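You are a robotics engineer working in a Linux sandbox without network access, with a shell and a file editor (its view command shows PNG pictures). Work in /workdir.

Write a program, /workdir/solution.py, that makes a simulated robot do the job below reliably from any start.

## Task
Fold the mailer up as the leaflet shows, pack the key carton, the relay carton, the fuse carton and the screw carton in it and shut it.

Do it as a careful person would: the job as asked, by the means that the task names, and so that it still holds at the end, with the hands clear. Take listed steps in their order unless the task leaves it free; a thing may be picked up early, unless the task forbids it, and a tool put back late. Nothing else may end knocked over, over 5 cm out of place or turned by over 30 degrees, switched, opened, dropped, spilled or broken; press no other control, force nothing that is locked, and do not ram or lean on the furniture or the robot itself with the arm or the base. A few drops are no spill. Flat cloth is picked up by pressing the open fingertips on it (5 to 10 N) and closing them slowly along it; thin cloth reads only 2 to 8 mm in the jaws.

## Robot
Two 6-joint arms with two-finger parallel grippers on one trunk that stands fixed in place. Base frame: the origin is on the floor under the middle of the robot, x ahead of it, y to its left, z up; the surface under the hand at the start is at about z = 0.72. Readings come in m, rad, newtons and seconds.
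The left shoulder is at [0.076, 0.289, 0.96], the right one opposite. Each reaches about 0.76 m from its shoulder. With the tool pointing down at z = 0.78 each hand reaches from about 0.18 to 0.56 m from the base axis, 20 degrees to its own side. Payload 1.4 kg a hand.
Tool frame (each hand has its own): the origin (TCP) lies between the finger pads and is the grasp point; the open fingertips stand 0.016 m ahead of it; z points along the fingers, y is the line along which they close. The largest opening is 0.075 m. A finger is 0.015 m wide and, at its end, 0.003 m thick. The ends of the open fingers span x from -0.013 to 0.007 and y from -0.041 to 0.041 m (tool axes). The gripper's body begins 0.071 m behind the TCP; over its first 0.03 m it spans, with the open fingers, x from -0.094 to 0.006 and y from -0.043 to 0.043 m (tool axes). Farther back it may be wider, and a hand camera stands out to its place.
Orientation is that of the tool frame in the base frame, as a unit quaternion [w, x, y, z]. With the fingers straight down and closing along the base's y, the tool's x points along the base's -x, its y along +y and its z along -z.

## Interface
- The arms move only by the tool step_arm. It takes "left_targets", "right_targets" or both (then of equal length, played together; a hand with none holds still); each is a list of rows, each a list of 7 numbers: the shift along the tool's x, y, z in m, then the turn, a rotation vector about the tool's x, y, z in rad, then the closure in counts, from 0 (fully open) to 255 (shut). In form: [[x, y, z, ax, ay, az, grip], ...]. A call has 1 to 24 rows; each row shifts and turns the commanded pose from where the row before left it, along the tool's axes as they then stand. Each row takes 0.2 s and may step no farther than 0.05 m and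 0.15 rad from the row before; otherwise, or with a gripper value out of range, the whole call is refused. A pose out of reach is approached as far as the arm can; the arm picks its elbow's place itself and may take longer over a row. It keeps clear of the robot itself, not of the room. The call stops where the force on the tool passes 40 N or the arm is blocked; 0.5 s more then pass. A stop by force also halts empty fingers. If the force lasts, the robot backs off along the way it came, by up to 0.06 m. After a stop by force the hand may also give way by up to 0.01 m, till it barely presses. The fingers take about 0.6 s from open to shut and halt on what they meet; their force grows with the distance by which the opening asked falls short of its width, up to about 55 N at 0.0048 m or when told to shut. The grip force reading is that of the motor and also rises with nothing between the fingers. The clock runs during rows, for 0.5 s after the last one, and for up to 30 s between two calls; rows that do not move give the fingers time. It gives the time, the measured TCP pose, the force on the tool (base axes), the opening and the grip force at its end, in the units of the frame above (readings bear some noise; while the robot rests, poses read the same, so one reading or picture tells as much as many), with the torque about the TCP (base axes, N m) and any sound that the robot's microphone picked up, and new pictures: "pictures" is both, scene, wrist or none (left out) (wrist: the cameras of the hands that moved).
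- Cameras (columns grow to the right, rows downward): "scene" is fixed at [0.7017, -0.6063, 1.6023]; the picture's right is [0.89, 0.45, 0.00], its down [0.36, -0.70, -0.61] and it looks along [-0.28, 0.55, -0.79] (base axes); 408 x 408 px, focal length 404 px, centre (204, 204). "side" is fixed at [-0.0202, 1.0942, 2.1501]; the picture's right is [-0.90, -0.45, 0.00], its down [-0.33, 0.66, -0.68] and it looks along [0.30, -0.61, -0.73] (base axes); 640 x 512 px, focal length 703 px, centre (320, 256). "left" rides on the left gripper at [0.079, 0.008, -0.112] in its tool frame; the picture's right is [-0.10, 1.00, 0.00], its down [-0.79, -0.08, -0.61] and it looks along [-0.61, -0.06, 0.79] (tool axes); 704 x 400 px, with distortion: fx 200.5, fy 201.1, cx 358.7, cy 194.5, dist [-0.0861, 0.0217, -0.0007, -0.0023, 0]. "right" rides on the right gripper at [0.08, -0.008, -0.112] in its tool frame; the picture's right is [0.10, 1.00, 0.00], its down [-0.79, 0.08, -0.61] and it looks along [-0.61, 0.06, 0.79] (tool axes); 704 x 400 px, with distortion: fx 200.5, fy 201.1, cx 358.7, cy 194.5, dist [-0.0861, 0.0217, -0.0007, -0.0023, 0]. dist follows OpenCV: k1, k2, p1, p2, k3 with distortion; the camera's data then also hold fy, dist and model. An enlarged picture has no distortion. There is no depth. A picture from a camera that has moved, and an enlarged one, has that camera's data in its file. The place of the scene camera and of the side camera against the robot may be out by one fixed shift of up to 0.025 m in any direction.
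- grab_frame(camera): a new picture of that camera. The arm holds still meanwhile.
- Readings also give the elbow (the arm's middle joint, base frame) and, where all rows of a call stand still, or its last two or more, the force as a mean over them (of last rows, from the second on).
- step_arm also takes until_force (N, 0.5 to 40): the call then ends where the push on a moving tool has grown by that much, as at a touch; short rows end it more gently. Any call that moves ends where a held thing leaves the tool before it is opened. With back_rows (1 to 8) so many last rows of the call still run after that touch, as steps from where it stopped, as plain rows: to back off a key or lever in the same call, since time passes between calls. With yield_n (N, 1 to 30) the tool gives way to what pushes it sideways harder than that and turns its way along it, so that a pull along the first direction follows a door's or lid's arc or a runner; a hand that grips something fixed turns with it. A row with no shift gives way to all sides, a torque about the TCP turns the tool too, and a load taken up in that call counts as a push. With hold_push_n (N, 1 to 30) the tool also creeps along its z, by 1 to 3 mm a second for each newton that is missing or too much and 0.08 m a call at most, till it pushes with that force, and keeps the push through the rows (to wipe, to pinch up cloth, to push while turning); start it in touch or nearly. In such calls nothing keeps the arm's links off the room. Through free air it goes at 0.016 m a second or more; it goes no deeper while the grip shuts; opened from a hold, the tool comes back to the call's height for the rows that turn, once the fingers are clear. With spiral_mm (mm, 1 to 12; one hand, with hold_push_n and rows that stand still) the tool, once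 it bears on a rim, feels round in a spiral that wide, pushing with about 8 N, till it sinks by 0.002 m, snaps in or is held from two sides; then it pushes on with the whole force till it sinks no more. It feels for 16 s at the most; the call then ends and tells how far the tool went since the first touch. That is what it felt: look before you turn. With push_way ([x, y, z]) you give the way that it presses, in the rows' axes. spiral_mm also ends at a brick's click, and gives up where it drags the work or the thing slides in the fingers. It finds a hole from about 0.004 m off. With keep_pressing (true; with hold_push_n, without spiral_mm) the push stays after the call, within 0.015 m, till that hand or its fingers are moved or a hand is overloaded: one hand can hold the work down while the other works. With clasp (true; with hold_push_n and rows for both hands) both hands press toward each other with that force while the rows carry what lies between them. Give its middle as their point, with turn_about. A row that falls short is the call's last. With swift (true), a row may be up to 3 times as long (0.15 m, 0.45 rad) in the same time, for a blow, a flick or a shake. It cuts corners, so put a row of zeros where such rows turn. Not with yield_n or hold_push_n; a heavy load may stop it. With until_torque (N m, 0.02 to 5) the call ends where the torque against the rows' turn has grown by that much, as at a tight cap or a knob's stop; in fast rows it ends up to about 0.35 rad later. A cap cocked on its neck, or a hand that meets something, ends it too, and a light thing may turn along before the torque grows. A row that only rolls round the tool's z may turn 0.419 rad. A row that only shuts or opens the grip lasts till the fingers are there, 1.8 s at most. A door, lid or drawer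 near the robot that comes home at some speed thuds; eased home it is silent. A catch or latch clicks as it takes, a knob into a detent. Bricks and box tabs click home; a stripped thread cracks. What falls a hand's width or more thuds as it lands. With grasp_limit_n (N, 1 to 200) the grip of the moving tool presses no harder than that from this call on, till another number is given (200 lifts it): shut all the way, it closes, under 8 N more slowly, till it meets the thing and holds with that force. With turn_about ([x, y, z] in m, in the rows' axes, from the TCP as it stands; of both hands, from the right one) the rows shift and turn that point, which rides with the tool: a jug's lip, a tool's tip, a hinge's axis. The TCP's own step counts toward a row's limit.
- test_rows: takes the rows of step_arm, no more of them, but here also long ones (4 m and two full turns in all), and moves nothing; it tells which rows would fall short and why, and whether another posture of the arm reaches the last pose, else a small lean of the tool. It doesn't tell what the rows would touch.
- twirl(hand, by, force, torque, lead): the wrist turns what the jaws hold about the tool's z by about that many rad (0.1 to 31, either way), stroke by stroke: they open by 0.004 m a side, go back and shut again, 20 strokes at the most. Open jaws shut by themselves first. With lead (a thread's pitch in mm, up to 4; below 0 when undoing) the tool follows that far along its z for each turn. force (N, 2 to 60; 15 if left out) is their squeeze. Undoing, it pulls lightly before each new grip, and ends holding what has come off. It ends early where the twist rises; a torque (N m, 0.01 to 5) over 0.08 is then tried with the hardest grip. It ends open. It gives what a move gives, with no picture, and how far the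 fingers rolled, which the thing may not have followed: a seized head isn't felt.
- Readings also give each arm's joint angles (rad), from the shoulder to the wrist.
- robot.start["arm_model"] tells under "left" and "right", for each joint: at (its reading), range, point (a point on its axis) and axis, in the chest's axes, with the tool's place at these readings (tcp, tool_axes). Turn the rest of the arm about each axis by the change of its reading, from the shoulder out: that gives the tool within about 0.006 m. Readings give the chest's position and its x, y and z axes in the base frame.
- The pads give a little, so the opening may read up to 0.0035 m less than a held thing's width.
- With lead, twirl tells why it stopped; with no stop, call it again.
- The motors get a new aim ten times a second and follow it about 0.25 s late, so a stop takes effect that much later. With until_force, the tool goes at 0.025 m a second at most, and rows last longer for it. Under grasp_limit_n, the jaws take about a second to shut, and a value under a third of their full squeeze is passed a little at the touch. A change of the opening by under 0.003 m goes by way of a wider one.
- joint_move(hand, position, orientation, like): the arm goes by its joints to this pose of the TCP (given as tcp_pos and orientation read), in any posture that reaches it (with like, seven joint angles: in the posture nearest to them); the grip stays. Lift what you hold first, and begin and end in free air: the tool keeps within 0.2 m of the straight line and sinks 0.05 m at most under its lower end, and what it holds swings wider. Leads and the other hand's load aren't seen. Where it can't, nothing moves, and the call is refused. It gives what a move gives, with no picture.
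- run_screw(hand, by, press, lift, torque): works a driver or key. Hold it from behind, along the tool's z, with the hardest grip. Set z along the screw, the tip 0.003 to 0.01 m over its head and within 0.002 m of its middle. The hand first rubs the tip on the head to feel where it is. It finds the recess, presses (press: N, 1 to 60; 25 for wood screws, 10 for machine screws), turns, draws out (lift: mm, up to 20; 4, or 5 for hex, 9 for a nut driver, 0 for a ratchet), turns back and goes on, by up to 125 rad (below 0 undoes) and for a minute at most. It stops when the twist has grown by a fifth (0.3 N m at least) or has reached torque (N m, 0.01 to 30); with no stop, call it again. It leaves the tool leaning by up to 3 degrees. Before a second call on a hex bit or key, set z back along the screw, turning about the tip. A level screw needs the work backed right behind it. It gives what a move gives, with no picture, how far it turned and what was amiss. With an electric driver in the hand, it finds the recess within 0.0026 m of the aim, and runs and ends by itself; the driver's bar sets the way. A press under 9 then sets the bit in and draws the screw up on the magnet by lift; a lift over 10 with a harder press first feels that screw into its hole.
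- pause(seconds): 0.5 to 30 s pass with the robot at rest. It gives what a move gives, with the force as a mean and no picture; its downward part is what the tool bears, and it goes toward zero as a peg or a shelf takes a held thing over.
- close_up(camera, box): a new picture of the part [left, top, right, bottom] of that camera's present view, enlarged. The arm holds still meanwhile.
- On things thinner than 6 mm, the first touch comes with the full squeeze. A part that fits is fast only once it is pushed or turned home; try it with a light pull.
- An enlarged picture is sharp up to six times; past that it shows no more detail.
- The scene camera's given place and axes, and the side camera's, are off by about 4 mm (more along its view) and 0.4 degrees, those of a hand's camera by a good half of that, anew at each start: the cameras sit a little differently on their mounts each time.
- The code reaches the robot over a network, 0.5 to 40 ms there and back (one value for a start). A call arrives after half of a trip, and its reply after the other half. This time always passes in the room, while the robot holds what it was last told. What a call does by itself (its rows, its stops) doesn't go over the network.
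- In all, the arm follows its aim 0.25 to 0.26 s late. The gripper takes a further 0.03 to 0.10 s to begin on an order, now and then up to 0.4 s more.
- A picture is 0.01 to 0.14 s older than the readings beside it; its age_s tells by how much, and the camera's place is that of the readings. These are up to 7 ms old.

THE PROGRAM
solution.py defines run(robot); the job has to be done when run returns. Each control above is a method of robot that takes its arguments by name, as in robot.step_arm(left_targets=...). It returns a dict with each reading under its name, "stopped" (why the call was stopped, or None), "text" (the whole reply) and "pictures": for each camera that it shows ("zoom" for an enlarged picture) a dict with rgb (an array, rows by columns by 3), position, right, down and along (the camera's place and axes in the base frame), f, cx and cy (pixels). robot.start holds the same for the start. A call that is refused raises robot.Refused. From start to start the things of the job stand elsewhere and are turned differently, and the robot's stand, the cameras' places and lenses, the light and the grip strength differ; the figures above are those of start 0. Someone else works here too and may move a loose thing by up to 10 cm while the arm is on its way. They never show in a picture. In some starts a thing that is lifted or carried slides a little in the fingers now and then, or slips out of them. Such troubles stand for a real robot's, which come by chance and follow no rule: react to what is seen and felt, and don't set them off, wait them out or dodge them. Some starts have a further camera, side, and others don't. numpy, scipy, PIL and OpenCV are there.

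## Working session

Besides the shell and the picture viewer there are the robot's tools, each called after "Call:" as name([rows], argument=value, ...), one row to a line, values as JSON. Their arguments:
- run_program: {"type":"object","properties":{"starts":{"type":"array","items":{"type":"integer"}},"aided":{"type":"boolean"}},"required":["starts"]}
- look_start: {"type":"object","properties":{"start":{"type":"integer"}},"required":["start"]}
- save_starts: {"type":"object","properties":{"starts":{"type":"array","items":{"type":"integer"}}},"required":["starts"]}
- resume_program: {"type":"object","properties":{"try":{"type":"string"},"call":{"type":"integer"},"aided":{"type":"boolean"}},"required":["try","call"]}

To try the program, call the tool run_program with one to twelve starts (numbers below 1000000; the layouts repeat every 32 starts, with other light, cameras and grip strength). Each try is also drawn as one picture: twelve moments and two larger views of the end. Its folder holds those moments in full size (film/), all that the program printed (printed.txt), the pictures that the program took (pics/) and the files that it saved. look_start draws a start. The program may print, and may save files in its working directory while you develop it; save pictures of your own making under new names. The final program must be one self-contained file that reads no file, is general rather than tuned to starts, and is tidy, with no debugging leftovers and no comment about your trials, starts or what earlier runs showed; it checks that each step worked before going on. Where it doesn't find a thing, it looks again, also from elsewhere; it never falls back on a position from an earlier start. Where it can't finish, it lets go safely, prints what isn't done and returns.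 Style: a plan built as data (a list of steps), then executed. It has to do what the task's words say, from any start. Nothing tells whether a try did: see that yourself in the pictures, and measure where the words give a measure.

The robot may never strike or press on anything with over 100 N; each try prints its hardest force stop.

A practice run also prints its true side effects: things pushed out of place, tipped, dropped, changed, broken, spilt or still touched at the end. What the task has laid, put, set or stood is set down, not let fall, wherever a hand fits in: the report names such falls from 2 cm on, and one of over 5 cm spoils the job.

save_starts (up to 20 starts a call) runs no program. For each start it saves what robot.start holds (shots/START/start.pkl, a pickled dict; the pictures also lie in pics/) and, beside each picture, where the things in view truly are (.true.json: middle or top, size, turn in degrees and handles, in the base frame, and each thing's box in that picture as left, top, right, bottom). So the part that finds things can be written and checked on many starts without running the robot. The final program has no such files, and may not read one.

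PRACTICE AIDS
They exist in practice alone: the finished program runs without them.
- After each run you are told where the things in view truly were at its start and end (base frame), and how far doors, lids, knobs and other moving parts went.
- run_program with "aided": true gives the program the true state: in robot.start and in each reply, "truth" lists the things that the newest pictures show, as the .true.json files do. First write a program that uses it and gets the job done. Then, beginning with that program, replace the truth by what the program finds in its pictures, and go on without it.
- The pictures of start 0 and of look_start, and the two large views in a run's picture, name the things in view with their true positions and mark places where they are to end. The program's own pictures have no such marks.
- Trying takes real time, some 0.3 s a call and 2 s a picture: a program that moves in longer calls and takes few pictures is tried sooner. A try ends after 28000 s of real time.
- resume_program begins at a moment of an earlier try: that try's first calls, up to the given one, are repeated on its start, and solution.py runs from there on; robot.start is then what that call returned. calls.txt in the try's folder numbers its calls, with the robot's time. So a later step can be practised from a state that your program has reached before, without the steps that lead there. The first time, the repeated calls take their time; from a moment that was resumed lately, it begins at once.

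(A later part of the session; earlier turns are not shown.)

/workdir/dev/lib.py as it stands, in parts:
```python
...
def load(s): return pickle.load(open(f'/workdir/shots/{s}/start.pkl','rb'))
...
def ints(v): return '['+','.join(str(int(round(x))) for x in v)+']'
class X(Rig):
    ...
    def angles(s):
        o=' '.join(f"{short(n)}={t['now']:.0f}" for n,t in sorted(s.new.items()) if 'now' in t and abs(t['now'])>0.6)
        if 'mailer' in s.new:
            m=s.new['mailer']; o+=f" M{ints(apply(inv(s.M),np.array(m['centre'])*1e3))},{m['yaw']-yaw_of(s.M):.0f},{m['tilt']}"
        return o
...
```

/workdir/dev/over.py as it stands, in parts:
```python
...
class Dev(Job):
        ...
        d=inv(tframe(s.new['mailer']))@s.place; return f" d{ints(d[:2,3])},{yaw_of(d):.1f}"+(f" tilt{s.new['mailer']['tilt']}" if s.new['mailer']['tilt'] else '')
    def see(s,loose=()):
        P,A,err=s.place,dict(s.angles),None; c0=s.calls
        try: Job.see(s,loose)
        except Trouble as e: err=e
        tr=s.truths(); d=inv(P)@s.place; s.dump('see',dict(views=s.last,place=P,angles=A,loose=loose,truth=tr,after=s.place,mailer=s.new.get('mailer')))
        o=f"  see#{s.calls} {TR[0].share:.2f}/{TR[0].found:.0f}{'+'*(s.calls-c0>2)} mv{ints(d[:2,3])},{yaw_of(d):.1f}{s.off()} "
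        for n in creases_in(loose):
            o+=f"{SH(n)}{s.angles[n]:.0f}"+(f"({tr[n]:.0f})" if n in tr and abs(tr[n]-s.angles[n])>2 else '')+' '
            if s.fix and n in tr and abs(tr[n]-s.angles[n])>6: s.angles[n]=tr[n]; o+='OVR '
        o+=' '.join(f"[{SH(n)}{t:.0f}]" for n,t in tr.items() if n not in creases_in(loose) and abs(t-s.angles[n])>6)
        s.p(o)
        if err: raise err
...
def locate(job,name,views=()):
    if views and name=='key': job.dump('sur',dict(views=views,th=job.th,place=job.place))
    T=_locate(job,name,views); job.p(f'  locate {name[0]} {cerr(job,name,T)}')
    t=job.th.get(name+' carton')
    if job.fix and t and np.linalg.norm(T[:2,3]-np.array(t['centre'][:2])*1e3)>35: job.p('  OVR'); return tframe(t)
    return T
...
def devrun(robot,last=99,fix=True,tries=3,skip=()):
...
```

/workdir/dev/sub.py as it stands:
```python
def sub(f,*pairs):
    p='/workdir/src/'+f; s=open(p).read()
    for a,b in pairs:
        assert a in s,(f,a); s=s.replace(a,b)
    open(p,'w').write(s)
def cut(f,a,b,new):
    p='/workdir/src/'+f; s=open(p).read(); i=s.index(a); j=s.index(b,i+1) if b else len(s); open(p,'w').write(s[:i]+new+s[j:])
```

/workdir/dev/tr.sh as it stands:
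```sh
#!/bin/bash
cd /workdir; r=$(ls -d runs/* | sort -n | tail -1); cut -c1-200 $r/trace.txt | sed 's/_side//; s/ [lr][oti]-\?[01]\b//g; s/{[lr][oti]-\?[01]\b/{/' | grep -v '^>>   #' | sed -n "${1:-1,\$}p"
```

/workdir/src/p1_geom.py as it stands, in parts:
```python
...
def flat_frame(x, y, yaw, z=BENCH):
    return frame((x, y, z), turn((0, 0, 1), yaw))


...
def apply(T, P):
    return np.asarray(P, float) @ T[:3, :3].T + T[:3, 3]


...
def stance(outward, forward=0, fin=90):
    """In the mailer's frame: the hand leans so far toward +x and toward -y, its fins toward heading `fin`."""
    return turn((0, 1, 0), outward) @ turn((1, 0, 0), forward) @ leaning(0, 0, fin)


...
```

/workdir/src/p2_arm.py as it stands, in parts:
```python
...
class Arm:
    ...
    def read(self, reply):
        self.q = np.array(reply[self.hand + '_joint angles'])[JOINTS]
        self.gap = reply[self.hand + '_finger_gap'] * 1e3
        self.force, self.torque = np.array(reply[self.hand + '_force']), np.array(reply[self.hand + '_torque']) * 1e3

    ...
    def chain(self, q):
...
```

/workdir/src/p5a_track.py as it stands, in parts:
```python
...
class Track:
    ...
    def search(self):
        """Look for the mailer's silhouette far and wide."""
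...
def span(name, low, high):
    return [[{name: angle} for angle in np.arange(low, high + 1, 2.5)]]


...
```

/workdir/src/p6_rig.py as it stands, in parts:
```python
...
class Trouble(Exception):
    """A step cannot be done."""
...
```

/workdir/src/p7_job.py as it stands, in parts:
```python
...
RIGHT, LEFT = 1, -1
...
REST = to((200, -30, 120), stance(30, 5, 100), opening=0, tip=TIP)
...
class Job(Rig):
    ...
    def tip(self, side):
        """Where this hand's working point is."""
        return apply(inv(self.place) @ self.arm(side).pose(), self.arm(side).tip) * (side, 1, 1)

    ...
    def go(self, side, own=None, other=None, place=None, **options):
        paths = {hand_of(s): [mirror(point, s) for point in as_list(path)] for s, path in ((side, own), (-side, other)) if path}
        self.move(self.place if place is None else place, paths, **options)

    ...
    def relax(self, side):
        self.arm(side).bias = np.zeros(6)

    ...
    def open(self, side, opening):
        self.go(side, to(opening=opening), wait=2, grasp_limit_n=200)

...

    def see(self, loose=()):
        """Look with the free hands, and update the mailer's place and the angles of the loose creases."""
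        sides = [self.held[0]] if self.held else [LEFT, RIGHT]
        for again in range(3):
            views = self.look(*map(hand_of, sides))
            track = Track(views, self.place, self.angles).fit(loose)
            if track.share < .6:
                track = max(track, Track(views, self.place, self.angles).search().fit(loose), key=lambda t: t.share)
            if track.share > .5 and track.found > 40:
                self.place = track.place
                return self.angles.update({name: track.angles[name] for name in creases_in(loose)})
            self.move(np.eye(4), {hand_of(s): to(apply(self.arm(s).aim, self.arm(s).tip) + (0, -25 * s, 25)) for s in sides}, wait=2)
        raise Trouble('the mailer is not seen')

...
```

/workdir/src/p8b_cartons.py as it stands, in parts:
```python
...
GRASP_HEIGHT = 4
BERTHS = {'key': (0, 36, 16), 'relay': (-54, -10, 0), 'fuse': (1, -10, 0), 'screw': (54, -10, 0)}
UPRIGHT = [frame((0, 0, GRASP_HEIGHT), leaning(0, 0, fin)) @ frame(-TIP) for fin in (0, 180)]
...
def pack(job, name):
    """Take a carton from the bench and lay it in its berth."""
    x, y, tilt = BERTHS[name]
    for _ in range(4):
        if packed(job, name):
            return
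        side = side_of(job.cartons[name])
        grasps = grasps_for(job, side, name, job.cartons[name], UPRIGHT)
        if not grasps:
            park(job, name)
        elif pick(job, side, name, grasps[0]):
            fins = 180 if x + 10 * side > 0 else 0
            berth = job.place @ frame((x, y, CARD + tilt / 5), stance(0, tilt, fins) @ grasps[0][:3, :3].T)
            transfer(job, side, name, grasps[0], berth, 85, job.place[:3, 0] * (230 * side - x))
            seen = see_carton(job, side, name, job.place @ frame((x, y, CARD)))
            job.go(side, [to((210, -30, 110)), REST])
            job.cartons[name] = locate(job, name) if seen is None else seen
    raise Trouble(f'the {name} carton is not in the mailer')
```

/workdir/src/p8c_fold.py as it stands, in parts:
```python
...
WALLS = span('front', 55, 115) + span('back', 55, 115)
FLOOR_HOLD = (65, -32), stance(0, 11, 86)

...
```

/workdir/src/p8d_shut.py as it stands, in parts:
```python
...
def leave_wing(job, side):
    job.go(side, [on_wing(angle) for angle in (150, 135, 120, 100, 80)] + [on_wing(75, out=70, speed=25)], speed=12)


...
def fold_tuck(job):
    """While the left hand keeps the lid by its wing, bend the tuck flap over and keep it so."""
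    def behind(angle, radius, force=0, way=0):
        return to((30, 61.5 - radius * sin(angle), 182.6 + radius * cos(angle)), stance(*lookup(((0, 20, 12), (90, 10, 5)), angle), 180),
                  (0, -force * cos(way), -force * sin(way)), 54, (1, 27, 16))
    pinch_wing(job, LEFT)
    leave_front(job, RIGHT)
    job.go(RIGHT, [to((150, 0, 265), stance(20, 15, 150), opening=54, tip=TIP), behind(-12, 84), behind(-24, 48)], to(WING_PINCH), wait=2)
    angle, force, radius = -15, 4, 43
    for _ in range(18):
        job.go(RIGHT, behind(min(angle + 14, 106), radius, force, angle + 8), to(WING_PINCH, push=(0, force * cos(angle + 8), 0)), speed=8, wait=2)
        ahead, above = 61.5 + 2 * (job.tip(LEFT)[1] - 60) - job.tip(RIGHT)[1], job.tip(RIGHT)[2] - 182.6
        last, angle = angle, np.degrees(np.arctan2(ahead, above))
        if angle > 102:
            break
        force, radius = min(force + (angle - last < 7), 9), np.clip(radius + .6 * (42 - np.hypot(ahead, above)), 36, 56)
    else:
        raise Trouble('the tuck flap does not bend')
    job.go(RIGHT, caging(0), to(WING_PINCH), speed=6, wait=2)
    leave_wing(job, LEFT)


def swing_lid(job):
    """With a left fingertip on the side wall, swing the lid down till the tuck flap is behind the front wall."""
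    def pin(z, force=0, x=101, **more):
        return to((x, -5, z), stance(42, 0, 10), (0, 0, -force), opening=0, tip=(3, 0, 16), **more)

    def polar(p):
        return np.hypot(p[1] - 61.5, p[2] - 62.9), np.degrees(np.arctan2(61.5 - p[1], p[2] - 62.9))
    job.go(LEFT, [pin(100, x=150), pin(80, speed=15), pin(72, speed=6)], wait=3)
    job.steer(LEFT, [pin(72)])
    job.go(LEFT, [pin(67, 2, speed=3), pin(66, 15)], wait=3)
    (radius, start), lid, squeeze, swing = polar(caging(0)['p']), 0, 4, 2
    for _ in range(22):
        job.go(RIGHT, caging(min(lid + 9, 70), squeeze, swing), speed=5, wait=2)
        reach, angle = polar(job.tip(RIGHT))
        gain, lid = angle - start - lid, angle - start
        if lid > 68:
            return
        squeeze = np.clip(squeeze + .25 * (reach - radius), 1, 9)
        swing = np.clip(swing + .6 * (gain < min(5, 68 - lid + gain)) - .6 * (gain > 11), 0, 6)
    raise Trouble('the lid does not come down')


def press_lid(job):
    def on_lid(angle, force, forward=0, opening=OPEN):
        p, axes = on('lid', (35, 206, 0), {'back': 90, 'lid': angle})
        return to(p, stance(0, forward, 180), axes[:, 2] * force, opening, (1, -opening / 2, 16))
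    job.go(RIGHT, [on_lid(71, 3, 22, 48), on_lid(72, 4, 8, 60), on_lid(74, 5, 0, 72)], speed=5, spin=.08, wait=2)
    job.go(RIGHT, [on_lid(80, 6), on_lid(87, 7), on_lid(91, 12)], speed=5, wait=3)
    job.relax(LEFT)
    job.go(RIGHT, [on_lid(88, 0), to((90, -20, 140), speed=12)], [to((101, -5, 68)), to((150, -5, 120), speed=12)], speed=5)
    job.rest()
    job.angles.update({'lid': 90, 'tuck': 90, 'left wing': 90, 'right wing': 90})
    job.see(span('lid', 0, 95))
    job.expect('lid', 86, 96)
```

```bash
cd /workdir; cat runs/082*/log.txt | cut -c1-220
```

```text
resumed 081_start60/s328.key 0.0
  see#339 0.74/703 mv[3,1],-0.7 d[3,3],-0.7 F89 B86 [rt83] [ri97]
21 carry #328 593s
  pick:51#341 k [253,262] d[8,2],0
  transfer:71#345 k [267,267] d[8,1],-3 tilt1
  park:105#349 k [256,261] d[8,3],0
  pick:51#351 k [257,260] d[9,2],-1
  transfer:71#356 k [392,-6] d[-2,-3],-3 tilt16
  pack:139#360 k [416,-6] d[-3,-5],-2
22 pack #339 640s
  pick:51#363 r [514,258] d[2,-5],-1
  transfer:71#367 r [376,54] d[-1,-1],-3
  #368 656s transfer:76 L[-36,10,23] e[17,20,17] F[0,0,8] gap35.5  | the left forearm leant on something, up to 11 N
  pack:139#371 r None
23 pack('relay',) #361-384 FAIL the relay carton is not seen
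      d[1,5],-1.7
  see#393 0.77/733 mv[2,-2],1.1 d[3,3],-0.6 [rt83] [ri97]
  pick:51#395 f [479,-380] d[-5,-4],-5
  transfer:71#400 f [373,-2] d[-2,0],-6
  pack:139#404 f [371,-7] d[-2,0],0 tilt54
24 pack #393 712s
  pick:51#407 s [272,-461] d[-8,-7],-0
  transfer:71#412 s [372,-58] d[-3,1],-1 tilt1
  pack:139#416 s [371,-60] d[-3,0],-1
25 pack #405 742s
  see#441 0.74/714 mv[-1,0],-0.1 d[2,4],-0.7 lid3 rw97 [rt83] [ri96]
26 fold_wing #417 777s
27 fold_tuck #441 825s
  #508 swing_lid:86 left the tool
28 swing_lid #485 848s
  see#524 0.92/880 mv[7,18],0.2 d[5,0],-1.5 lid48 [rt83] [lw103] [ri96]
29 press_lid() #512-524 FAIL the lid panel stands at 48 degrees
    rw96 rt83 lt93 lw103 rfe90 ro90 ri96 lo90 li86 rbe90  d[5,0],-1.5
  see#533 0.91/893 mv[-1,1],0.5 d[4,1],-0.9 B94 lid47 lw100(103) rw92(96) tuck58 [rt83] [ri96]
27 fold_tuck() #533-539 FAIL the front wall was missed
    rfe90 rt83 rw96 ro90 ri96 rbe90 lt93 tuck57 F91 lw103 lid84  d[36,-4],3.1
  see#548 0.90/891 mv[-36,3],-6.4 d[3,2],-1.3 B92 lid51 lw148(103) OVR rw111(96) OVR tuck58 [rt83] [ri96]
27 fold_tuck() #548-554 FAIL the front wall was missed
    rfe90 rt83 rw95 ro90 ri96 rbe90 lt93 lw103 tuck59 lo90 li86  d[39,-3],2.7
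  see#563 0.88/827 mv[-38,5],-6.1 d[3,4],-1.4 B92 lid51 lw100(103) rw99(95) tuck59 [rt83]
END 3 563
```

```bash
cd /workdir; dev/tr.sh | sed -n '/== 23/,/== 25/p' | cut -c1-150 | grep -v 'look_from' ; dev/tr.sh | sed -n '/== 27/,/^>> 29/p' | sed 's/ d\[[^}]*}/}/; s/gap[0-9.]* //g; s/fold_tuck/ft/; s/swing_lid/sl/' | cut -c1-160 | awk '!/take_front|leave_front/'
```

```text
== 23 pack the relay carton
#362 642s pick:50 L[-258,124,63] e[2,-1,-1] F[0,-2,0] 
>>   pick:51#363 r [514,258] d[2,-5],-1
#364 645s pick:56 L[-260,124,5] e[2,-1,1] F[0,0,1] 
#365 648s pick:58 L[-262,123,3] e[0,-1,-1] F[0,-1,0] gap35.7 
#366 653s transfer:67 L[-54,-10,91] e[0,0,0] F[-2,-1,0] gap35.7 
>>   transfer:71#367 r [376,54] d[-1,-1],-3
#368 656s transfer:76 L[-36,10,23] e[17,20,17] F[0,0,8] gap35.5  | the left forearm leant on something, up to 11 N
#369 658s transfer:77 L[-44,1,16] e[8,11,10] F[0,0,3] 
#370 660s transfer:78 L[-54,-10,91] e[-2,0,0] F[0,0,-1] 
>>   pack:139#371 r None
#372 664s pack:140 L[-200,-30,121] e[0,0,1] F[0,1,1] 
>> 23 pack('relay',) #361-384 FAIL the relay carton is not seen
>>       d[1,5],-1.7
#387 677s - L[-402,-100,171] e[0,1,1] F[0,0,0] R[399,-91,170] e[0,1,0] F[0,1,0] 
#388 678s - L[-402,-100,171] e[0,1,1] F[0,1,0] R[399,-91,170] e[0,1,0] F[0,0,0] 
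#389 680s - L[-401,-101,246] e[0,0,1] F[1,0,-1] R[400,-92,244] e[1,0,-1] F[0,-1,0] 
#390 681s - R[400,-92,244] e[1,0,-1] F[0,0,-1] L[-401,-101,246] e[0,0,1] F[0,0,0] 
#391 684s - R[202,-29,119] e[1,-1,-1] F[0,0,1] L[-200,-32,120] e[0,0,0] F[0,-1,1] 
>>   see#393 0.77/733 mv[2,-2],1.1 d[3,3],-0.6 [rt83] [ri97]
== 23 pack the relay carton
== 24 pack the fuse carton
#394 687s pick:50 R[378,90,62] e[1,-2,-2] F[-1,-1,0] 
>>   pick:51#395 f [479,-380] d[-5,-4],-5
#396 690s pick:56 R[377,91,4] e[1,-1,0] F[0,0,1] 
#397 693s pick:58 R[377,91,1] e[1,-2,-3] F[0,0,0] gap29.7 
#399 700s transfer:67 R[-1,-11,92] e[-2,-1,0] F[2,-1,0] gap29.7 
>>   transfer:71#400 f [373,-2] d[-2,0],-6
#401 704s transfer:76 R[1,-8,40] e[-3,2,33] F[-1,-1,15] gap29.7 
#402 705s transfer:77 R[9,-14,4] e[5,-4,-2] F[0,-1,1] 
#403 707s transfer:78 R[5,-8,90] e[1,2,-1] F[-1,-1,0] 
>>   pack:139#404 f [371,-7] d[-2,0],0 tilt54
#405 712s pack:140 R[200,-30,120] e[0,0,0] F[0,2,-1] 
>> 24 pack #393 712s
== 25 pack the screw carton
== 27 fold the left wing and the tuck flap
#448 789s pinch_wing:18 L[-132,82,122] e[2,-3,-1] F[0,-1,1] R[69,-62,35] e[1,0,1] F[-1,-1,12]  {lw1 rw96}
#450 794s pinch_wing:19 L[-55,44,119] e[-3,-4,-3] F[-2,-3,1]  {lw156 lid-4 tuck-0}
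#452 796s pinch_wing:21 L[-57,57,118] e[-3,-3,-3] F[-1,0,1]  {lw154 lid-4 tuck-0}
#454 797s pinch_wing:22 L[-57,57,118] e[-3,-3,-3] F[-2,-1,0]  {lw172 lid0 tuck-0}
#456 798s pinch_wing:23 L[-57,57,118] e[-3,-3,-3] F[-1,0,1]  {lw172 lid0 tuck-0}
#464 809s ft:59 R[31,82,220] e[1,1,-6] F[-2,3,1] L[-56,57,118] e[-2,-3,-3] F[-1,-1,1]  {lw172 tuck-0 lid0 B90 rw96}
#466 811s ft:62 R[34,56,223] e[4,-6,-3] F[0,4,1] L[-55,64,119] e[-1,4,-2] F[-1,-3,-1]  {lw172 tuck12 lid3 B90 rw96}
#468 812s ft:62 R[36,41,219] e[6,3,0] F[0,6,1] L[-54,62,119] e[0,2,-2] F[0,-4,0]  {lw172 tuck16 lid5 B90 rw96}
#470 814s ft:62 R[35,42,218] e[5,11,7] F[2,4,6] L[-54,62,118] e[0,2,-3] F[-1,-4,1]  {lw172 tuck16 lid6 B90 rw96}
#472 815s ft:62 R[35,39,218] e[5,8,6] F[1,5,6] L[-54,61,117] e[0,1,-4] F[-1,-6,1]  {lw172 tuck20 lid6 B90 rw96}
#474 816s ft:62 R[35,33,214] e[5,3,4] F[1,3,5] L[-54,60,116] e[0,0,-5] F[-1,-7,0]  {lw172 tuck29 lid6 B90 rw96}
#476 817s ft:62 R[35,24,204] e[5,-3,-2] F[-1,4,5] L[-54,61,117] e[0,1,-4] F[0,-6,0]  {lw172 tuck51 lid6 rw96 B90}
#478 819s ft:62 R[36,18,185] e[6,-5,-7] F[1,1,3] L[-54,62,118] e[0,2,-3] F[-2,-2,1]  {lw172 tuck81 lid6 rw96 B90}
#480 820s ft:62 R[36,23,169] e[6,-2,-7] F[3,-1,4] L[-53,59,117] e[1,-1,-4] F[0,1,1]  {lw172 tuck110 lid5 rw96 B90}
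#482 822s ft:70 R[37,27,169] e[2,-2,-3] F[0,-1,4] L[-54,60,117] e[0,0,-4] F[-1,1,1]  {lw172 tuck111 lid4 rw96 B90}
#484 825s leave_wing:29 L[-160,21,163] e[-1,0,-3] F[2,0,-1]  {tuck110 lid5 rw96 lw104 B90}
>> 27 ft #441 825s
== 28 swing the lid down
#486 828s sl:81 L[-101,-7,72] e[0,-2,0] F[1,-1,0]  {tuck110 lw104 lid5 rw96 B90}
#488 828s sl:82 L[-101,-7,72] e[0,-2,0] F[0,-1,0]  {tuck110 lw104 lid5 rw96 B90}
#490 831s sl:83 L[-133,-29,7] e[-32,-24,-59] F[0,0,1]  {tuck110 lid5 rw96 lw104 B90}
#492 833s sl:86 R[36,12,163] e[1,0,-2] F[-1,2,4]  {tuck111 lid12 rw96 lw104 B90}
#494 834s sl:86 R[36,2,159] e[1,6,3] F[-1,2,4]  {tuck110 lid15 rw96 lw103 B91}
#496 836s sl:86 R[36,-2,155] e[1,11,5] F[-1,2,5]  {tuck111 lid16 rw96 lw103 B91}
#498 837s sl:86 R[36,-7,153] e[1,9,7] F[0,2,5]  {tuck109 lid19 rw96 lw103 B91}
#500 839s sl:86 R[35,-16,148] e[0,5,7] F[-2,3,6]  {tuck105 lid25 rw96 lw103}
#502 841s sl:86 R[38,-32,135] e[3,-5,0] F[2,-2,2]  {tuck98 lid38 rw96 lw103}
#504 843s sl:86 R[37,-43,117] e[2,-5,-1] F[-1,0,3]  {tuck97 lid48 rw96 lw103}
#506 845s sl:86 R[39,-50,96] e[4,-4,-4] F[-1,0,3]  {tuck98 lid60 rw96 lw103}
#509 847s sl:86 R[37,-48,77] e[2,2,-1] F[1,-1,3]  {tuck91 lid69 rw96 lw103}
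#511 848s sl:86 R[35,-48,69] e[0,3,-2] F[0,-1,2]  {tuck89 lid73 rw96 lw103}
>> 28 sl #485 848s
== 29 press the lid shut
#513 852s press_lid:100 R[36,-24,78] e[1,-7,-10] F[1,0,1]  {tuck65 lw103 lid82 rw96}
#515 854s press_lid:101 R[33,-23,69] e[-2,-3,5] F[-2,-1,16]  {tuck41 lw103 lid87 rw96}
#517 857s press_lid:103 R[89,-21,139] e[-1,-1,-1] F[-1,1,0] L[-150,-6,117] e[0,-1,-3] F[0,0,0]  {tuck52 lw103 rw96 lid52}
#519 861s press_lid:104 R[199,-30,119] e[-1,1,-1] F[1,2,0] L[-200,-28,119] e[0,1,-1] F[-1,1,0]  {rw96 lw103}
>>   see#524 0.92/880 mv[7,18],0.2 d[5,0],-1.5 lid48 [rt83] [lw103] [ri96]
>> 29 press_lid() #512-524 FAIL the lid panel stands at 48 degrees
== 27 fold the left wing and the tuck flap
>> 27 ft() #533-539 FAIL the front wall was missed
>>     rfe90 rt83 rw96 ro90 ri96 rbe90 lt93 tuck57 F91 lw103 lid84  d[36,-4],3.1
#542 882s - L[-201,-28,118] e[-1,-1,-2] F[-1,0,1] R[79,-55,55] e[11,7,21] F[2,0,11] 
#543 883s - L[-201,-28,118] e[-1,-1,-2] F[0,1,1] R[79,-56,55] e[11,7,21] F[1,-1,11] 
#544 885s - L[-214,-30,191] e[0,-1,0] F[0,0,0] R[75,-58,109] e[7,4,0] F[0,0,-2] 
#545 886s - R[74,-58,129] e[6,4,-1] F[0,1,0] L[-214,-30,191] e[0,-1,0] F[1,0,-1] 
#546 889s - R[201,-35,120] e[2,-1,0] F[1,1,0] L[-202,-26,120] e[-1,0,0] F[0,0,0] 
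>>   see#548 0.90/891 mv[-36,3],-6.4 d[3,2],-1.3 B92 lid51 lw148(103) OVR rw111(96) OVR tuck58 [rt83] [ri96]
== 27 fold the left wing and the tuck flap
>> 27 ft() #548-554 FAIL the front wall was missed
>>     rfe90 rt83 rw95 ro90 ri96 rbe90 lt93 lw103 tuck59 lo90 li86  d[39,-3],2.7
#557 901s - L[-162,-48,119] e[-1,-1,-1] F[0,1,1] R[76,-56,55] e[8,6,21] F[2,0,11] 
#558 902s - L[-162,-48,119] e[-1,-1,-1] F[0,-1,1] R[77,-56,55] e[9,6,21] F[2,-1,10] 
#559 904s - L[-176,-53,190] e[-1,-2,-1] F[0,1,0] R[75,-58,109] e[7,4,0] F[1,0,-1] 
#560 905s - R[75,-58,129] e[7,5,-1] F[1,0,-1] L[-176,-53,190] e[-1,-2,-1] F[1,1,0] 
#561 909s - R[229,-10,119] e[1,-1,-1] F[-1,2,0] L[-170,-49,120] e[0,-3,0] F[1,0,0] 
>>   see#563 0.88/827 mv[-38,5],-6.1 d[3,4],-1.4 B92 lid51 lw100(103) rw99(95) tuck59 [rt83]
>> END 3 563
```

View /workdir/runs/082_start60/film.png

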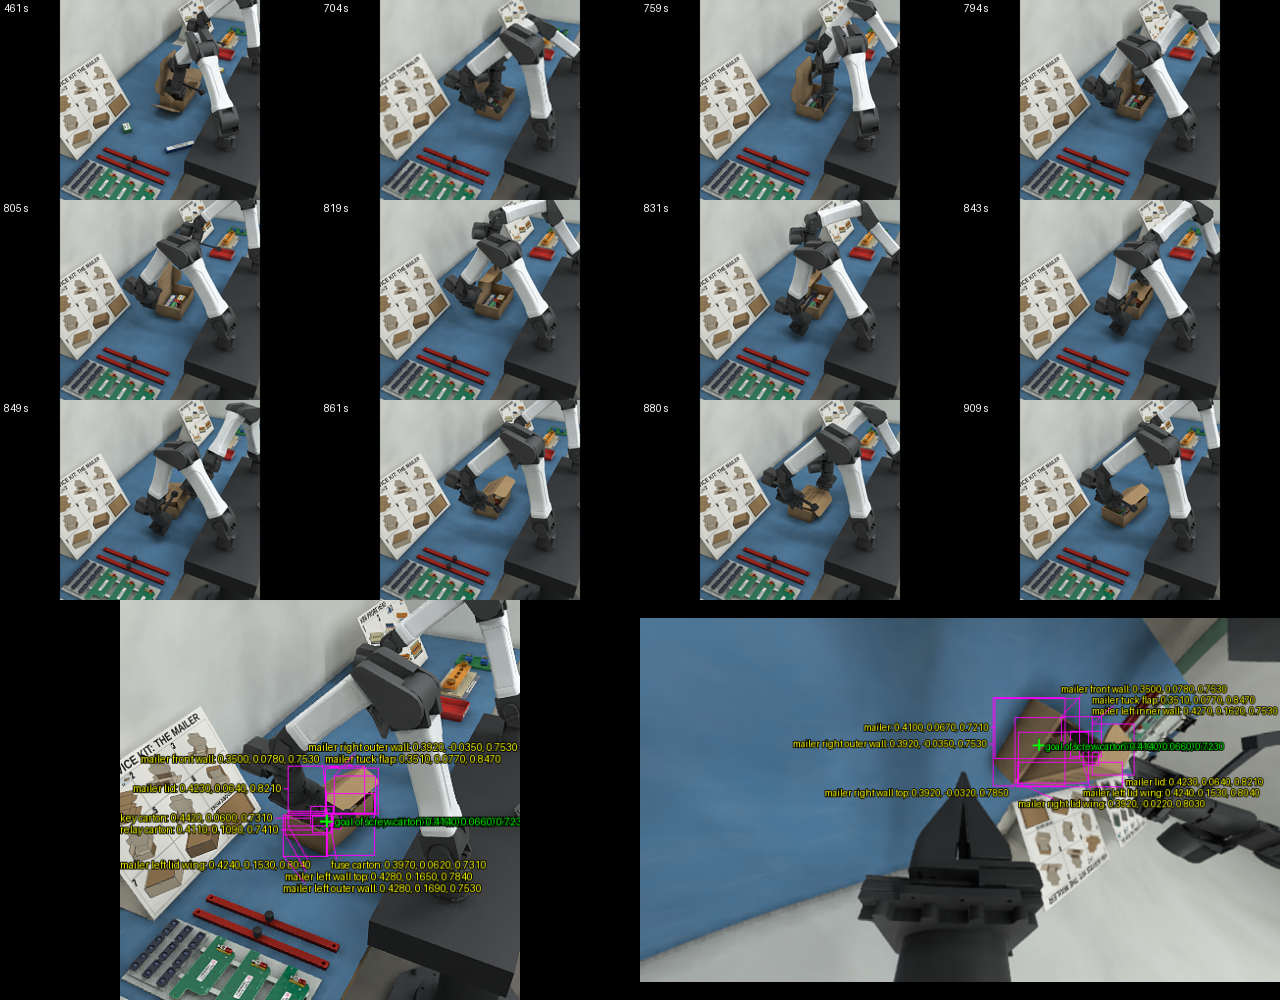

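```bash
cd /workdir/dev; grep -h leant ../runs/08[01]*/log.txt | cut -c1-200; cat > t29.py <<'EOF'
from lib import *
import re
st=load(28)
for run,n,h,M in(('082_start60',368,'left',flat_frame(384,-2,-90)),('082_start60',412,'right',flat_frame(384,-2,-90)),('076_start60',261,'right',flat_frame(395,-73,-91))):
    t=open(f'../runs/{run}/full.txt').read().split(f'#{n} ')[1]
    q=np.array(eval(re.search(h+r'_joint angles: (.*)',t)[1]))[JOINTS]; a=Arm(st,h); T,A,P=a.chain(q)
    print(run,n,q); print(np.c_[apply(inv(M),P),A@M[:3,:3]].round(1)[2:], ints(apply(inv(M)@T,TIP)))
EOF
python3 t29.py; ls ../runs/082_start60/film | head -20
```

```text
  #272 519s raise_side:224 L[-266,-11,38] e[-2,1,-1] F[-1,0,1] R[65,-32,3] e[0,0,1] F[0,1,23]  | the right forearm leant on something, up to 7 N
082_start60 368 [ 0.73  0.86  1.5   0.72  1.57 -0.75]
[[-154.  -160.6  411.9   -0.7    0.7    0. ]
 [  -9.6   -0.8  280.5   -0.7    0.7    0. ]
 [  19.8   31.7  209.     0.7    0.7    0.1]
 [  -5.     4.1  171.4   -0.    -0.     1. ]] [-44,7,23]
082_start60 412 [ 0.75  0.86  1.58  0.69  1.55 -0.9 ]
[[ 148.7 -162.7  412.5   -0.7   -0.7   -0. ]
 [   9.9  -12.8  264.7   -0.7   -0.7   -0. ]
 [ -17.5   16.8  191.2    0.7   -0.7   -0. ]
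 [   8.5  -12.3  155.4   -0.    -0.    -1. ]] [50,-10,7]
076_start60 261 [0.48 0.6  2.11 0.26 1.66 0.53]
[[ 152.9 -182.9  458.4   -0.9   -0.5    0. ]
 [  78.2  -44.6  261.2   -0.9   -0.5   -0. ]
 [  53.7    0.7  195.1    0.5   -0.9   -0.2]
 [  72.   -26.7  153.6   -0.     0.2   -1. ]] [69,-43,1]
00_461s.png
01_704s.png
02_759s.png
03_794s.png
04_805s.png
05_819s.png
06_831s.png
07_843s.png
08_849s.png
09_861s.png
10_880s.png
11_909s.png
```

```bash
cd /workdir/dev; cat > e2.py <<'EOF'
from sub import *
sub('p8c_fold.py',("FLOOR_HOLD = (65, -32), stance(0, 11, 86)","FLOOR_HOLD = (65, -27), stance(0, 17, 86)"))
sub('p8b_cartons.py',("{'key': (0, 36, 16), 'relay': (-54, -10, 0), 'fuse': (1, -10, 0), 'screw': (54, -10, 0)}","{'key': (0, 34, 20), 'relay': (-54, -14, 10), 'fuse': (1, -14, 10), 'screw': (54, -14, 10)}"),
("""            job.go(side, [to((210, -30, 110)), REST])
            job.cartons[name] = locate(job, name) if seen is None else seen
""","""            job.go(side, [to((210, -30, 110)), REST])
            job.cartons[name] = berth if seen is None else seen
"""))
sub('p7_job.py',("def see(self, loose=()):","def see(self, loose=(), side=None):"),("sides = [self.held[0]] if self.held else [LEFT, RIGHT]","sides = [side] if side else [self.held[0]] if self.held else [LEFT, RIGHT]"))
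sub('p8d_shut.py',("""    def pin(z, force=0, x=101, **more):
        return to((x, -5, z), stance(42, 0, 10), (0, 0, -force), opening=0, tip=(3, 0, 16), **more)
""","""    def pin(z, force=0, x=100, **more):
        return to((x, -25, z), stance(42, 0, 10), (0, 0, -force), opening=0, tip=(-4.7, 0, 16), **more)
"""),
("""    job.go(LEFT, [pin(100, x=150), pin(80, speed=15), pin(72, speed=6)], wait=3)
""","""    job.go(LEFT, pin(100, x=150), wait=2)
    job.see(span('lid', -10, 30), LEFT)
    job.go(LEFT, [pin(80, speed=15), pin(72, speed=6)], wait=3)
"""),
("""    (radius, start), lid""","""    if job.tip(LEFT)[2] < 58:
        raise Trouble('the fingertip slipped off the side wall')
    (radius, start), lid"""),
("""    leave_wing(job, LEFT)

""","""    leave_wing(job, LEFT)
    job.angles.update({'left wing': 103, 'tuck': 111})

"""),
("""    job.go(RIGHT, [on_lid(80, 6), on_lid(87, 7), on_lid(91, 12)], speed=5, wait=3)
    job.relax(LEFT)
    job.go(RIGHT, [on_lid(88, 0), to((90, -20, 140), speed=12)], [to((101, -5, 68)), to((150, -5, 120), speed=12)], speed=5)
""","""    job.relax(LEFT)
    job.go(LEFT, [to((100, -25, 68)), to((125, -25, 85), speed=10), REST])
    job.go(RIGHT, [on_lid(80, 6), on_lid(87, 7), on_lid(91, 12)], speed=5, wait=3)
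    job.go(RIGHT, [on_lid(88, 0), to((90, -20, 140), speed=12)], speed=5)
"""))
s=open('over.py').read()
s=s.replace("def see(s,loose=()):","def see(s,loose=(),side=None):").replace("Job.see(s,loose)","Job.see(s,loose,side)")
open('over.py','w').write(s)
EOF
python3 e2.py; cat > ../solution.py <<'EOF'
import sys; sys.path.insert(0,'/workdir/dev')
from over import *
SPY[:]=[('swing_lid','press_lid'),('lid','wing','tuck')]
def run(robot): devrun(robot,tries=1)
EOF
python3 -c "import over"
```

```text
(no output)
```

Call:
resume_program(try="082_start60", call=339, aided=true)

```text
start 60: the program ran to its end; ended at 872 s after 156 calls; force stops 0; side effects: none; picture: runs/083_start60/film.png
truly, at the start (base frame, m): mailer middle [0.373, -0.12, 0.721], turned -91.0 degrees; key carton middle [0.305, 0.154, 0.728], turned -101.0 degrees; mailer inside top [0.377, -0.12, 0.723], turned -91.0 degrees; relay carton middle [0.5, 0.094, 0.73], turned -6.0 degrees; fuse carton middle [0.466, -0.332, 0.728], turned -17.0 degrees; screw carton middle [0.334, -0.416, 0.728], turned -169.0 degrees; mailer left front ear middle [0.283, 0.009, 0.721], turned to -0.0 degrees (shut 90.0, open 0.0); mailer right front ear middle [0.28, -0.246, 0.721], turned to -0.0 degrees (shut 90.0, open 0.0); mailer right outer wall middle [0.371, -0.255, 0.721], turned to 0.0 degrees (shut 90.0, open 0.0); mailer right wall top middle [0.371, -0.29, 0.721], turned to 0.0 degrees (shut 90.0, open 0.0); mailer left wall top middle [0.376, 0.05, 0.721], turned to 0.0 degrees (shut 90.0, open 0.0); mailer right inner wall middle [0.37, -0.324, 0.721], turned to 0.0 degrees (shut 90.0, open 0.0); mailer left outer wall middle [0.375, 0.015, 0.721], turned to 0.0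 degrees (shut 90.0, open 0.0); mailer left inner wall middle [0.376, 0.084, 0.721], turned to 0.0 degrees (shut 90.0, open 0.0); mailer front wall middle [0.28, -0.119, 0.721], turned to 0.0 degrees (shut 90.0, open 0.0); mailer right back ear middle [0.463, -0.249, 0.721], turned to 0.0 degrees (shut 90.0, open 0.0)
truly, at the end (base frame, m): mailer middle [0.391, -0.007, 0.721], turned -90.0 degrees; key carton middle [0.423, -0.006, 0.731], turned -89.0 degrees; mailer inside top [0.395, -0.007, 0.723], turned -90.0 degrees; relay carton middle [0.377, 0.046, 0.733], turned 88.0 degrees; fuse carton middle [0.38, -0.012, 0.731], turned -90.0 degrees; screw carton middle [0.379, -0.065, 0.731], turned 90.0 degrees; mailer left wall top middle [0.39, 0.094, 0.784], turned to 92.9 degrees (shut 90.0, open 0.0); mailer right wall top middle [0.392, -0.107, 0.785], turned to 83.3 degrees (shut 90.0, open 0.0); mailer left lid wing middle [0.386, 0.079, 0.774], turned to 104.8 degrees (shut 90.0, open 0.0); mailer left outer wall middle [0.39, 0.097, 0.753], turned to 89.6 degrees (shut 90.0, open 0.0); mailer right lid wing middle [0.387, -0.096, 0.773], turned to 95.4 degrees (shut 90.0, open 0.0); mailer right outer wall middle [0.392, -0.11, 0.753], turned to 89.6 degrees (shut 90.0, open 0.0); mailer left inner wall middle [0.39, 0.09, 0.753], turned to 86.4 degrees (shut 90.0, open 0.0); mailer lid middle [0.392, -0.007, 0.796], turned to 77.7 degrees (shut 90.0, open 0.0); mailer tuck flap middle [0.333, -0.007, 0.779], turned to 99.7 degrees (shut 90.0, open 0.0); mailer front wall middle [0.329, -0.007, 0.753], turned to 89.9 degrees (shut 90.0, open 0.0)
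truly, parts that move: mailer left front ear turns from 90 (shut) to 0 (open) degrees: -0 at the start, -0 to 89.5 on the way, 89.5 at the end; mailer right front ear turns from 90 (shut) to 0 (open) degrees: -0 at the start, -0 to 89.5 on the way, 89.5 at the end; mailer right outer wall turns from 90 (shut) to 0 (open) degrees: 0 at the start, 0 to 89.6 on the way, 89.6 at the end; mailer right wall top turns from 90 (shut) to 0 (open) degrees: 0 at the start, 0 to 83.3 on the way, 83.3 at the end; mailer left wall top turns from 90 (shut) to 0 (open) degrees: 0 at the start, 0 to 93.7 on the way, 92.9 at the end; mailer right inner wall turns from 90 (shut) to 0 (open) degrees: 0 at the start, 0 to 96.8 on the way, 96 at the end; mailer left outer wall turns from 90 (shut) to 0 (open) degrees: 0 at the start, 0 to 90.4 on the way, 89.6 at the end; mailer left inner wall turns from 90 (shut) to 0 (open) degrees: 0 at the start, 0 to 86.4 on the way, 86.4 at the end
Could not press the lid shut: the lid panel stands at 77 degrees
```

```bash
cd /workdir; cat runs/083*/log.txt | cut -c1-220; dev/tr.sh | grep 'transfer:76'; dev/tr.sh | sed -n '/== 28/,$p' | sed 's/gap[0-9.]* //g; s/swing_lid/sl/' | cut -c1-160 | grep -v '^>>'
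```

```text
resumed 082_start60/s339.key 0.002
  pick:51#341 k [253,262] d[8,2],0
  transfer:71#345 k [268,268] d[9,1],-3 tilt1
  park:105#349 k [256,261] d[9,3],-1
  pick:51#351 k [255,261] d[8,3],0
  transfer:71#355 k [269,267] d[9,0],-3 tilt1
  park:105#359 k [256,263] d[9,3],0
  pick:51#361 k [257,261] d[10,1],-1
  transfer:71#366 k [380,-8] d[-4,-3],-0 tilt19
  pack:139#370 k [417,-6] d[1,-6],-0
22 pack #339 655s
  pick:51#373 r [513,258] d[1,-5],-1
  transfer:71#377 r [350,51] d[-2,-2],-3 tilt9
  pack:139#381 r [368,47] d[1,-5],1
23 pack #371 680s
  pick:51#384 f [480,-381] d[-4,-5],2
  transfer:71#389 f [354,-2] d[-2,1],3 tilt10
  pack:139#393 f [369,-4] d[-1,3],3
24 pack #382 707s
  pick:51#396 s [272,-461] d[-8,-7],-0
  transfer:71#401 s [354,-55] d[-2,2],4 tilt10
  pack:139#405 s [369,-57] d[0,3],-1
25 pack #394 737s
  see#422 0.74/724 mv[1,0],-0.1 d[1,4],-0.8 lid3(-1) rw98 [rt83] [ri96]
26 fold_wing #406 771s
27 fold_tuck #422 819s
  see#448 0.86/260 mv[5,6],0.3 d[3,0],-1.6 lid7(4) [rt83] [ri96]
28 swing_lid #445 846s
  see#486 0.98/915 mv[2,1],-0.0 d[3,2],-0.6 lid77 [rt83] [lw105] [tuck100]
29 press_lid() #474-486 FAIL the lid panel stands at 77 degrees
    rt83 lt93 rw95 ro90 rfe90 lo90 lw105 ri96 li86 lid78 tuck100 F90  d[3,2],-0.6
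  see#495 0.97/847 mv[-1,0],0.0 d[3,2],-0.6 B93 lid77 lw135(105) OVR rw135(95) OVR tuck114(100) OVR [rt83]
END 1 495
#346 607s transfer:76 L[-258,-136,5] e[0,-3,0] F[-1,0,-1] gap23.2 
#356 623s transfer:76 L[-259,-135,4] e[-1,-3,-1] F[-1,0,1] gap23.3 
#367 647s transfer:76 L[-7,29,10] e[-1,-3,-1] F[0,-2,1] gap23.4 
#378 672s transfer:76 L[-53,-16,12] e[2,-1,3] F[-2,-3,3] gap35.4 
#390 699s transfer:76 R[4,-16,10] e[2,-1,1] F[1,-1,1] gap29.7 
#402 729s transfer:76 R[56,-16,8] e[1,-2,0] F[0,-1,0] gap33.5 
== 28 swing the lid down
#446 821s sl:82 L[-149,-27,99] e[1,-2,-1] F[0,0,-2]  {tuck114 lid4 rw96 lw104 d[-2,-5],-1.8}
#449 824s sl:84 L[-99,-30,69] e[1,-5,-3] F[0,-1,1]  {tuck114 lid4 lw104 rw96 d[3,0],-1.6}
#451 824s sl:85 L[-99,-30,69] e[1,-5,-3] F[0,-1,1]  {tuck114 lid4 lw104 rw95 d[3,0],-1.6}
#453 827s sl:86 L[-101,-28,64] e[-1,-3,-2] F[-1,-2,17]  {tuck113 lid4 lw104 rw95 d[3,0],-1.6}
#455 828s sl:91 R[31,11,164] e[-4,-1,-2] F[-2,1,3]  {tuck115 lid9 lw104 rw95 d[3,0],-1.6}
#457 830s sl:91 R[31,2,158] e[-4,7,2] F[-2,2,5]  {tuck115 lid11 lw104 rw95 d[3,0],-1.6}
#459 832s sl:91 R[30,-3,156] e[-5,10,6] F[-2,2,4]  {tuck115 lid13 lw103 rw95 d[3,0],-1.6}
#461 833s sl:91 R[31,-8,152] e[-4,9,6] F[0,2,2]  {tuck115 lid16 lw103 rw95 d[3,0],-1.6}
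#463 835s sl:91 R[32,-18,146] e[-3,3,5] F[-1,1,4]  {tuck113 lw103 lid22 rw95 d[2,1],-1.6}
#465 837s sl:91 R[33,-27,136] e[-2,1,3] F[1,-1,3]  {tuck114 lw103 lid31 rw95 d[2,1],-1.6}
#467 840s sl:91 R[33,-36,123] e[-2,0,1] F[0,0,1]  {tuck115 lw103 lid39 rw95 d[2,1],-1.6}
#469 842s sl:91 R[34,-43,107] e[-1,0,0] F[-3,0,4]  {tuck115 lw103 lid49 rw95 d[2,1],-1.6}
#471 844s sl:91 R[34,-49,90] e[-1,-1,-1] F[-2,0,2]  {lw103 tuck114 lid58 rw95 d[2,1],-1.6}
#473 846s sl:91 R[34,-52,72] e[-1,-1,-1] F[0,-1,4]  {tuck114 lw103 lid67 rw95 d[2,1],-1.6}
== 29 press the lid shut
#475 849s press_lid:105 R[35,-17,82] e[0,-1,-7] F[-1,0,2]  {lw103 tuck100 lid76 rw95 d[2,1],-1.6}
#477 854s press_lid:107 L[-200,-31,118] e[0,-1,-2] F[0,0,0]  {tuck100 lid77 rw95 d[2,1],-0.6}
#479 857s press_lid:108 R[31,-14,79] e[-4,6,15] F[-1,-1,19]  {tuck99 lid78 rw95 d[2,1],-0.6}
#481 860s press_lid:109 R[90,-20,139] e[0,0,-1] F[-1,1,0]  {rw95 tuck100 lid78 lw105 d[1,1],-0.6}
#483 863s press_lid:110 R[201,-28,120] e[1,0,0] F[0,1,0] L[-199,-32,118] e[1,0,-2] F[0,2,0]  {rw95 lw105 lid78 d[1,1],-0.6}
#489 866s - L[-201,-33,118] e[1,0,-2] F[0,1,0] R[198,-29,120] e[1,0,0] F[0,1,0] 
#490 867s - L[-201,-33,118] e[1,0,-2] F[-1,2,0] R[198,-28,120] e[1,0,0] F[0,0,0] 
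#491 869s - L[-218,-37,189] e[0,-1,-2] F[0,0,-1] R[213,-31,192] e[1,1,1] F[0,0,0] 
#492 870s - R[213,-31,192] e[1,1,1] F[0,0,0] L[-218,-36,189] e[0,-1,-2] F[0,1,-1] 
#493 872s - R[200,-28,120] e[0,0,0] F[0,0,1] L[-199,-31,119] e[1,1,-1] F[0,0,0] 
```

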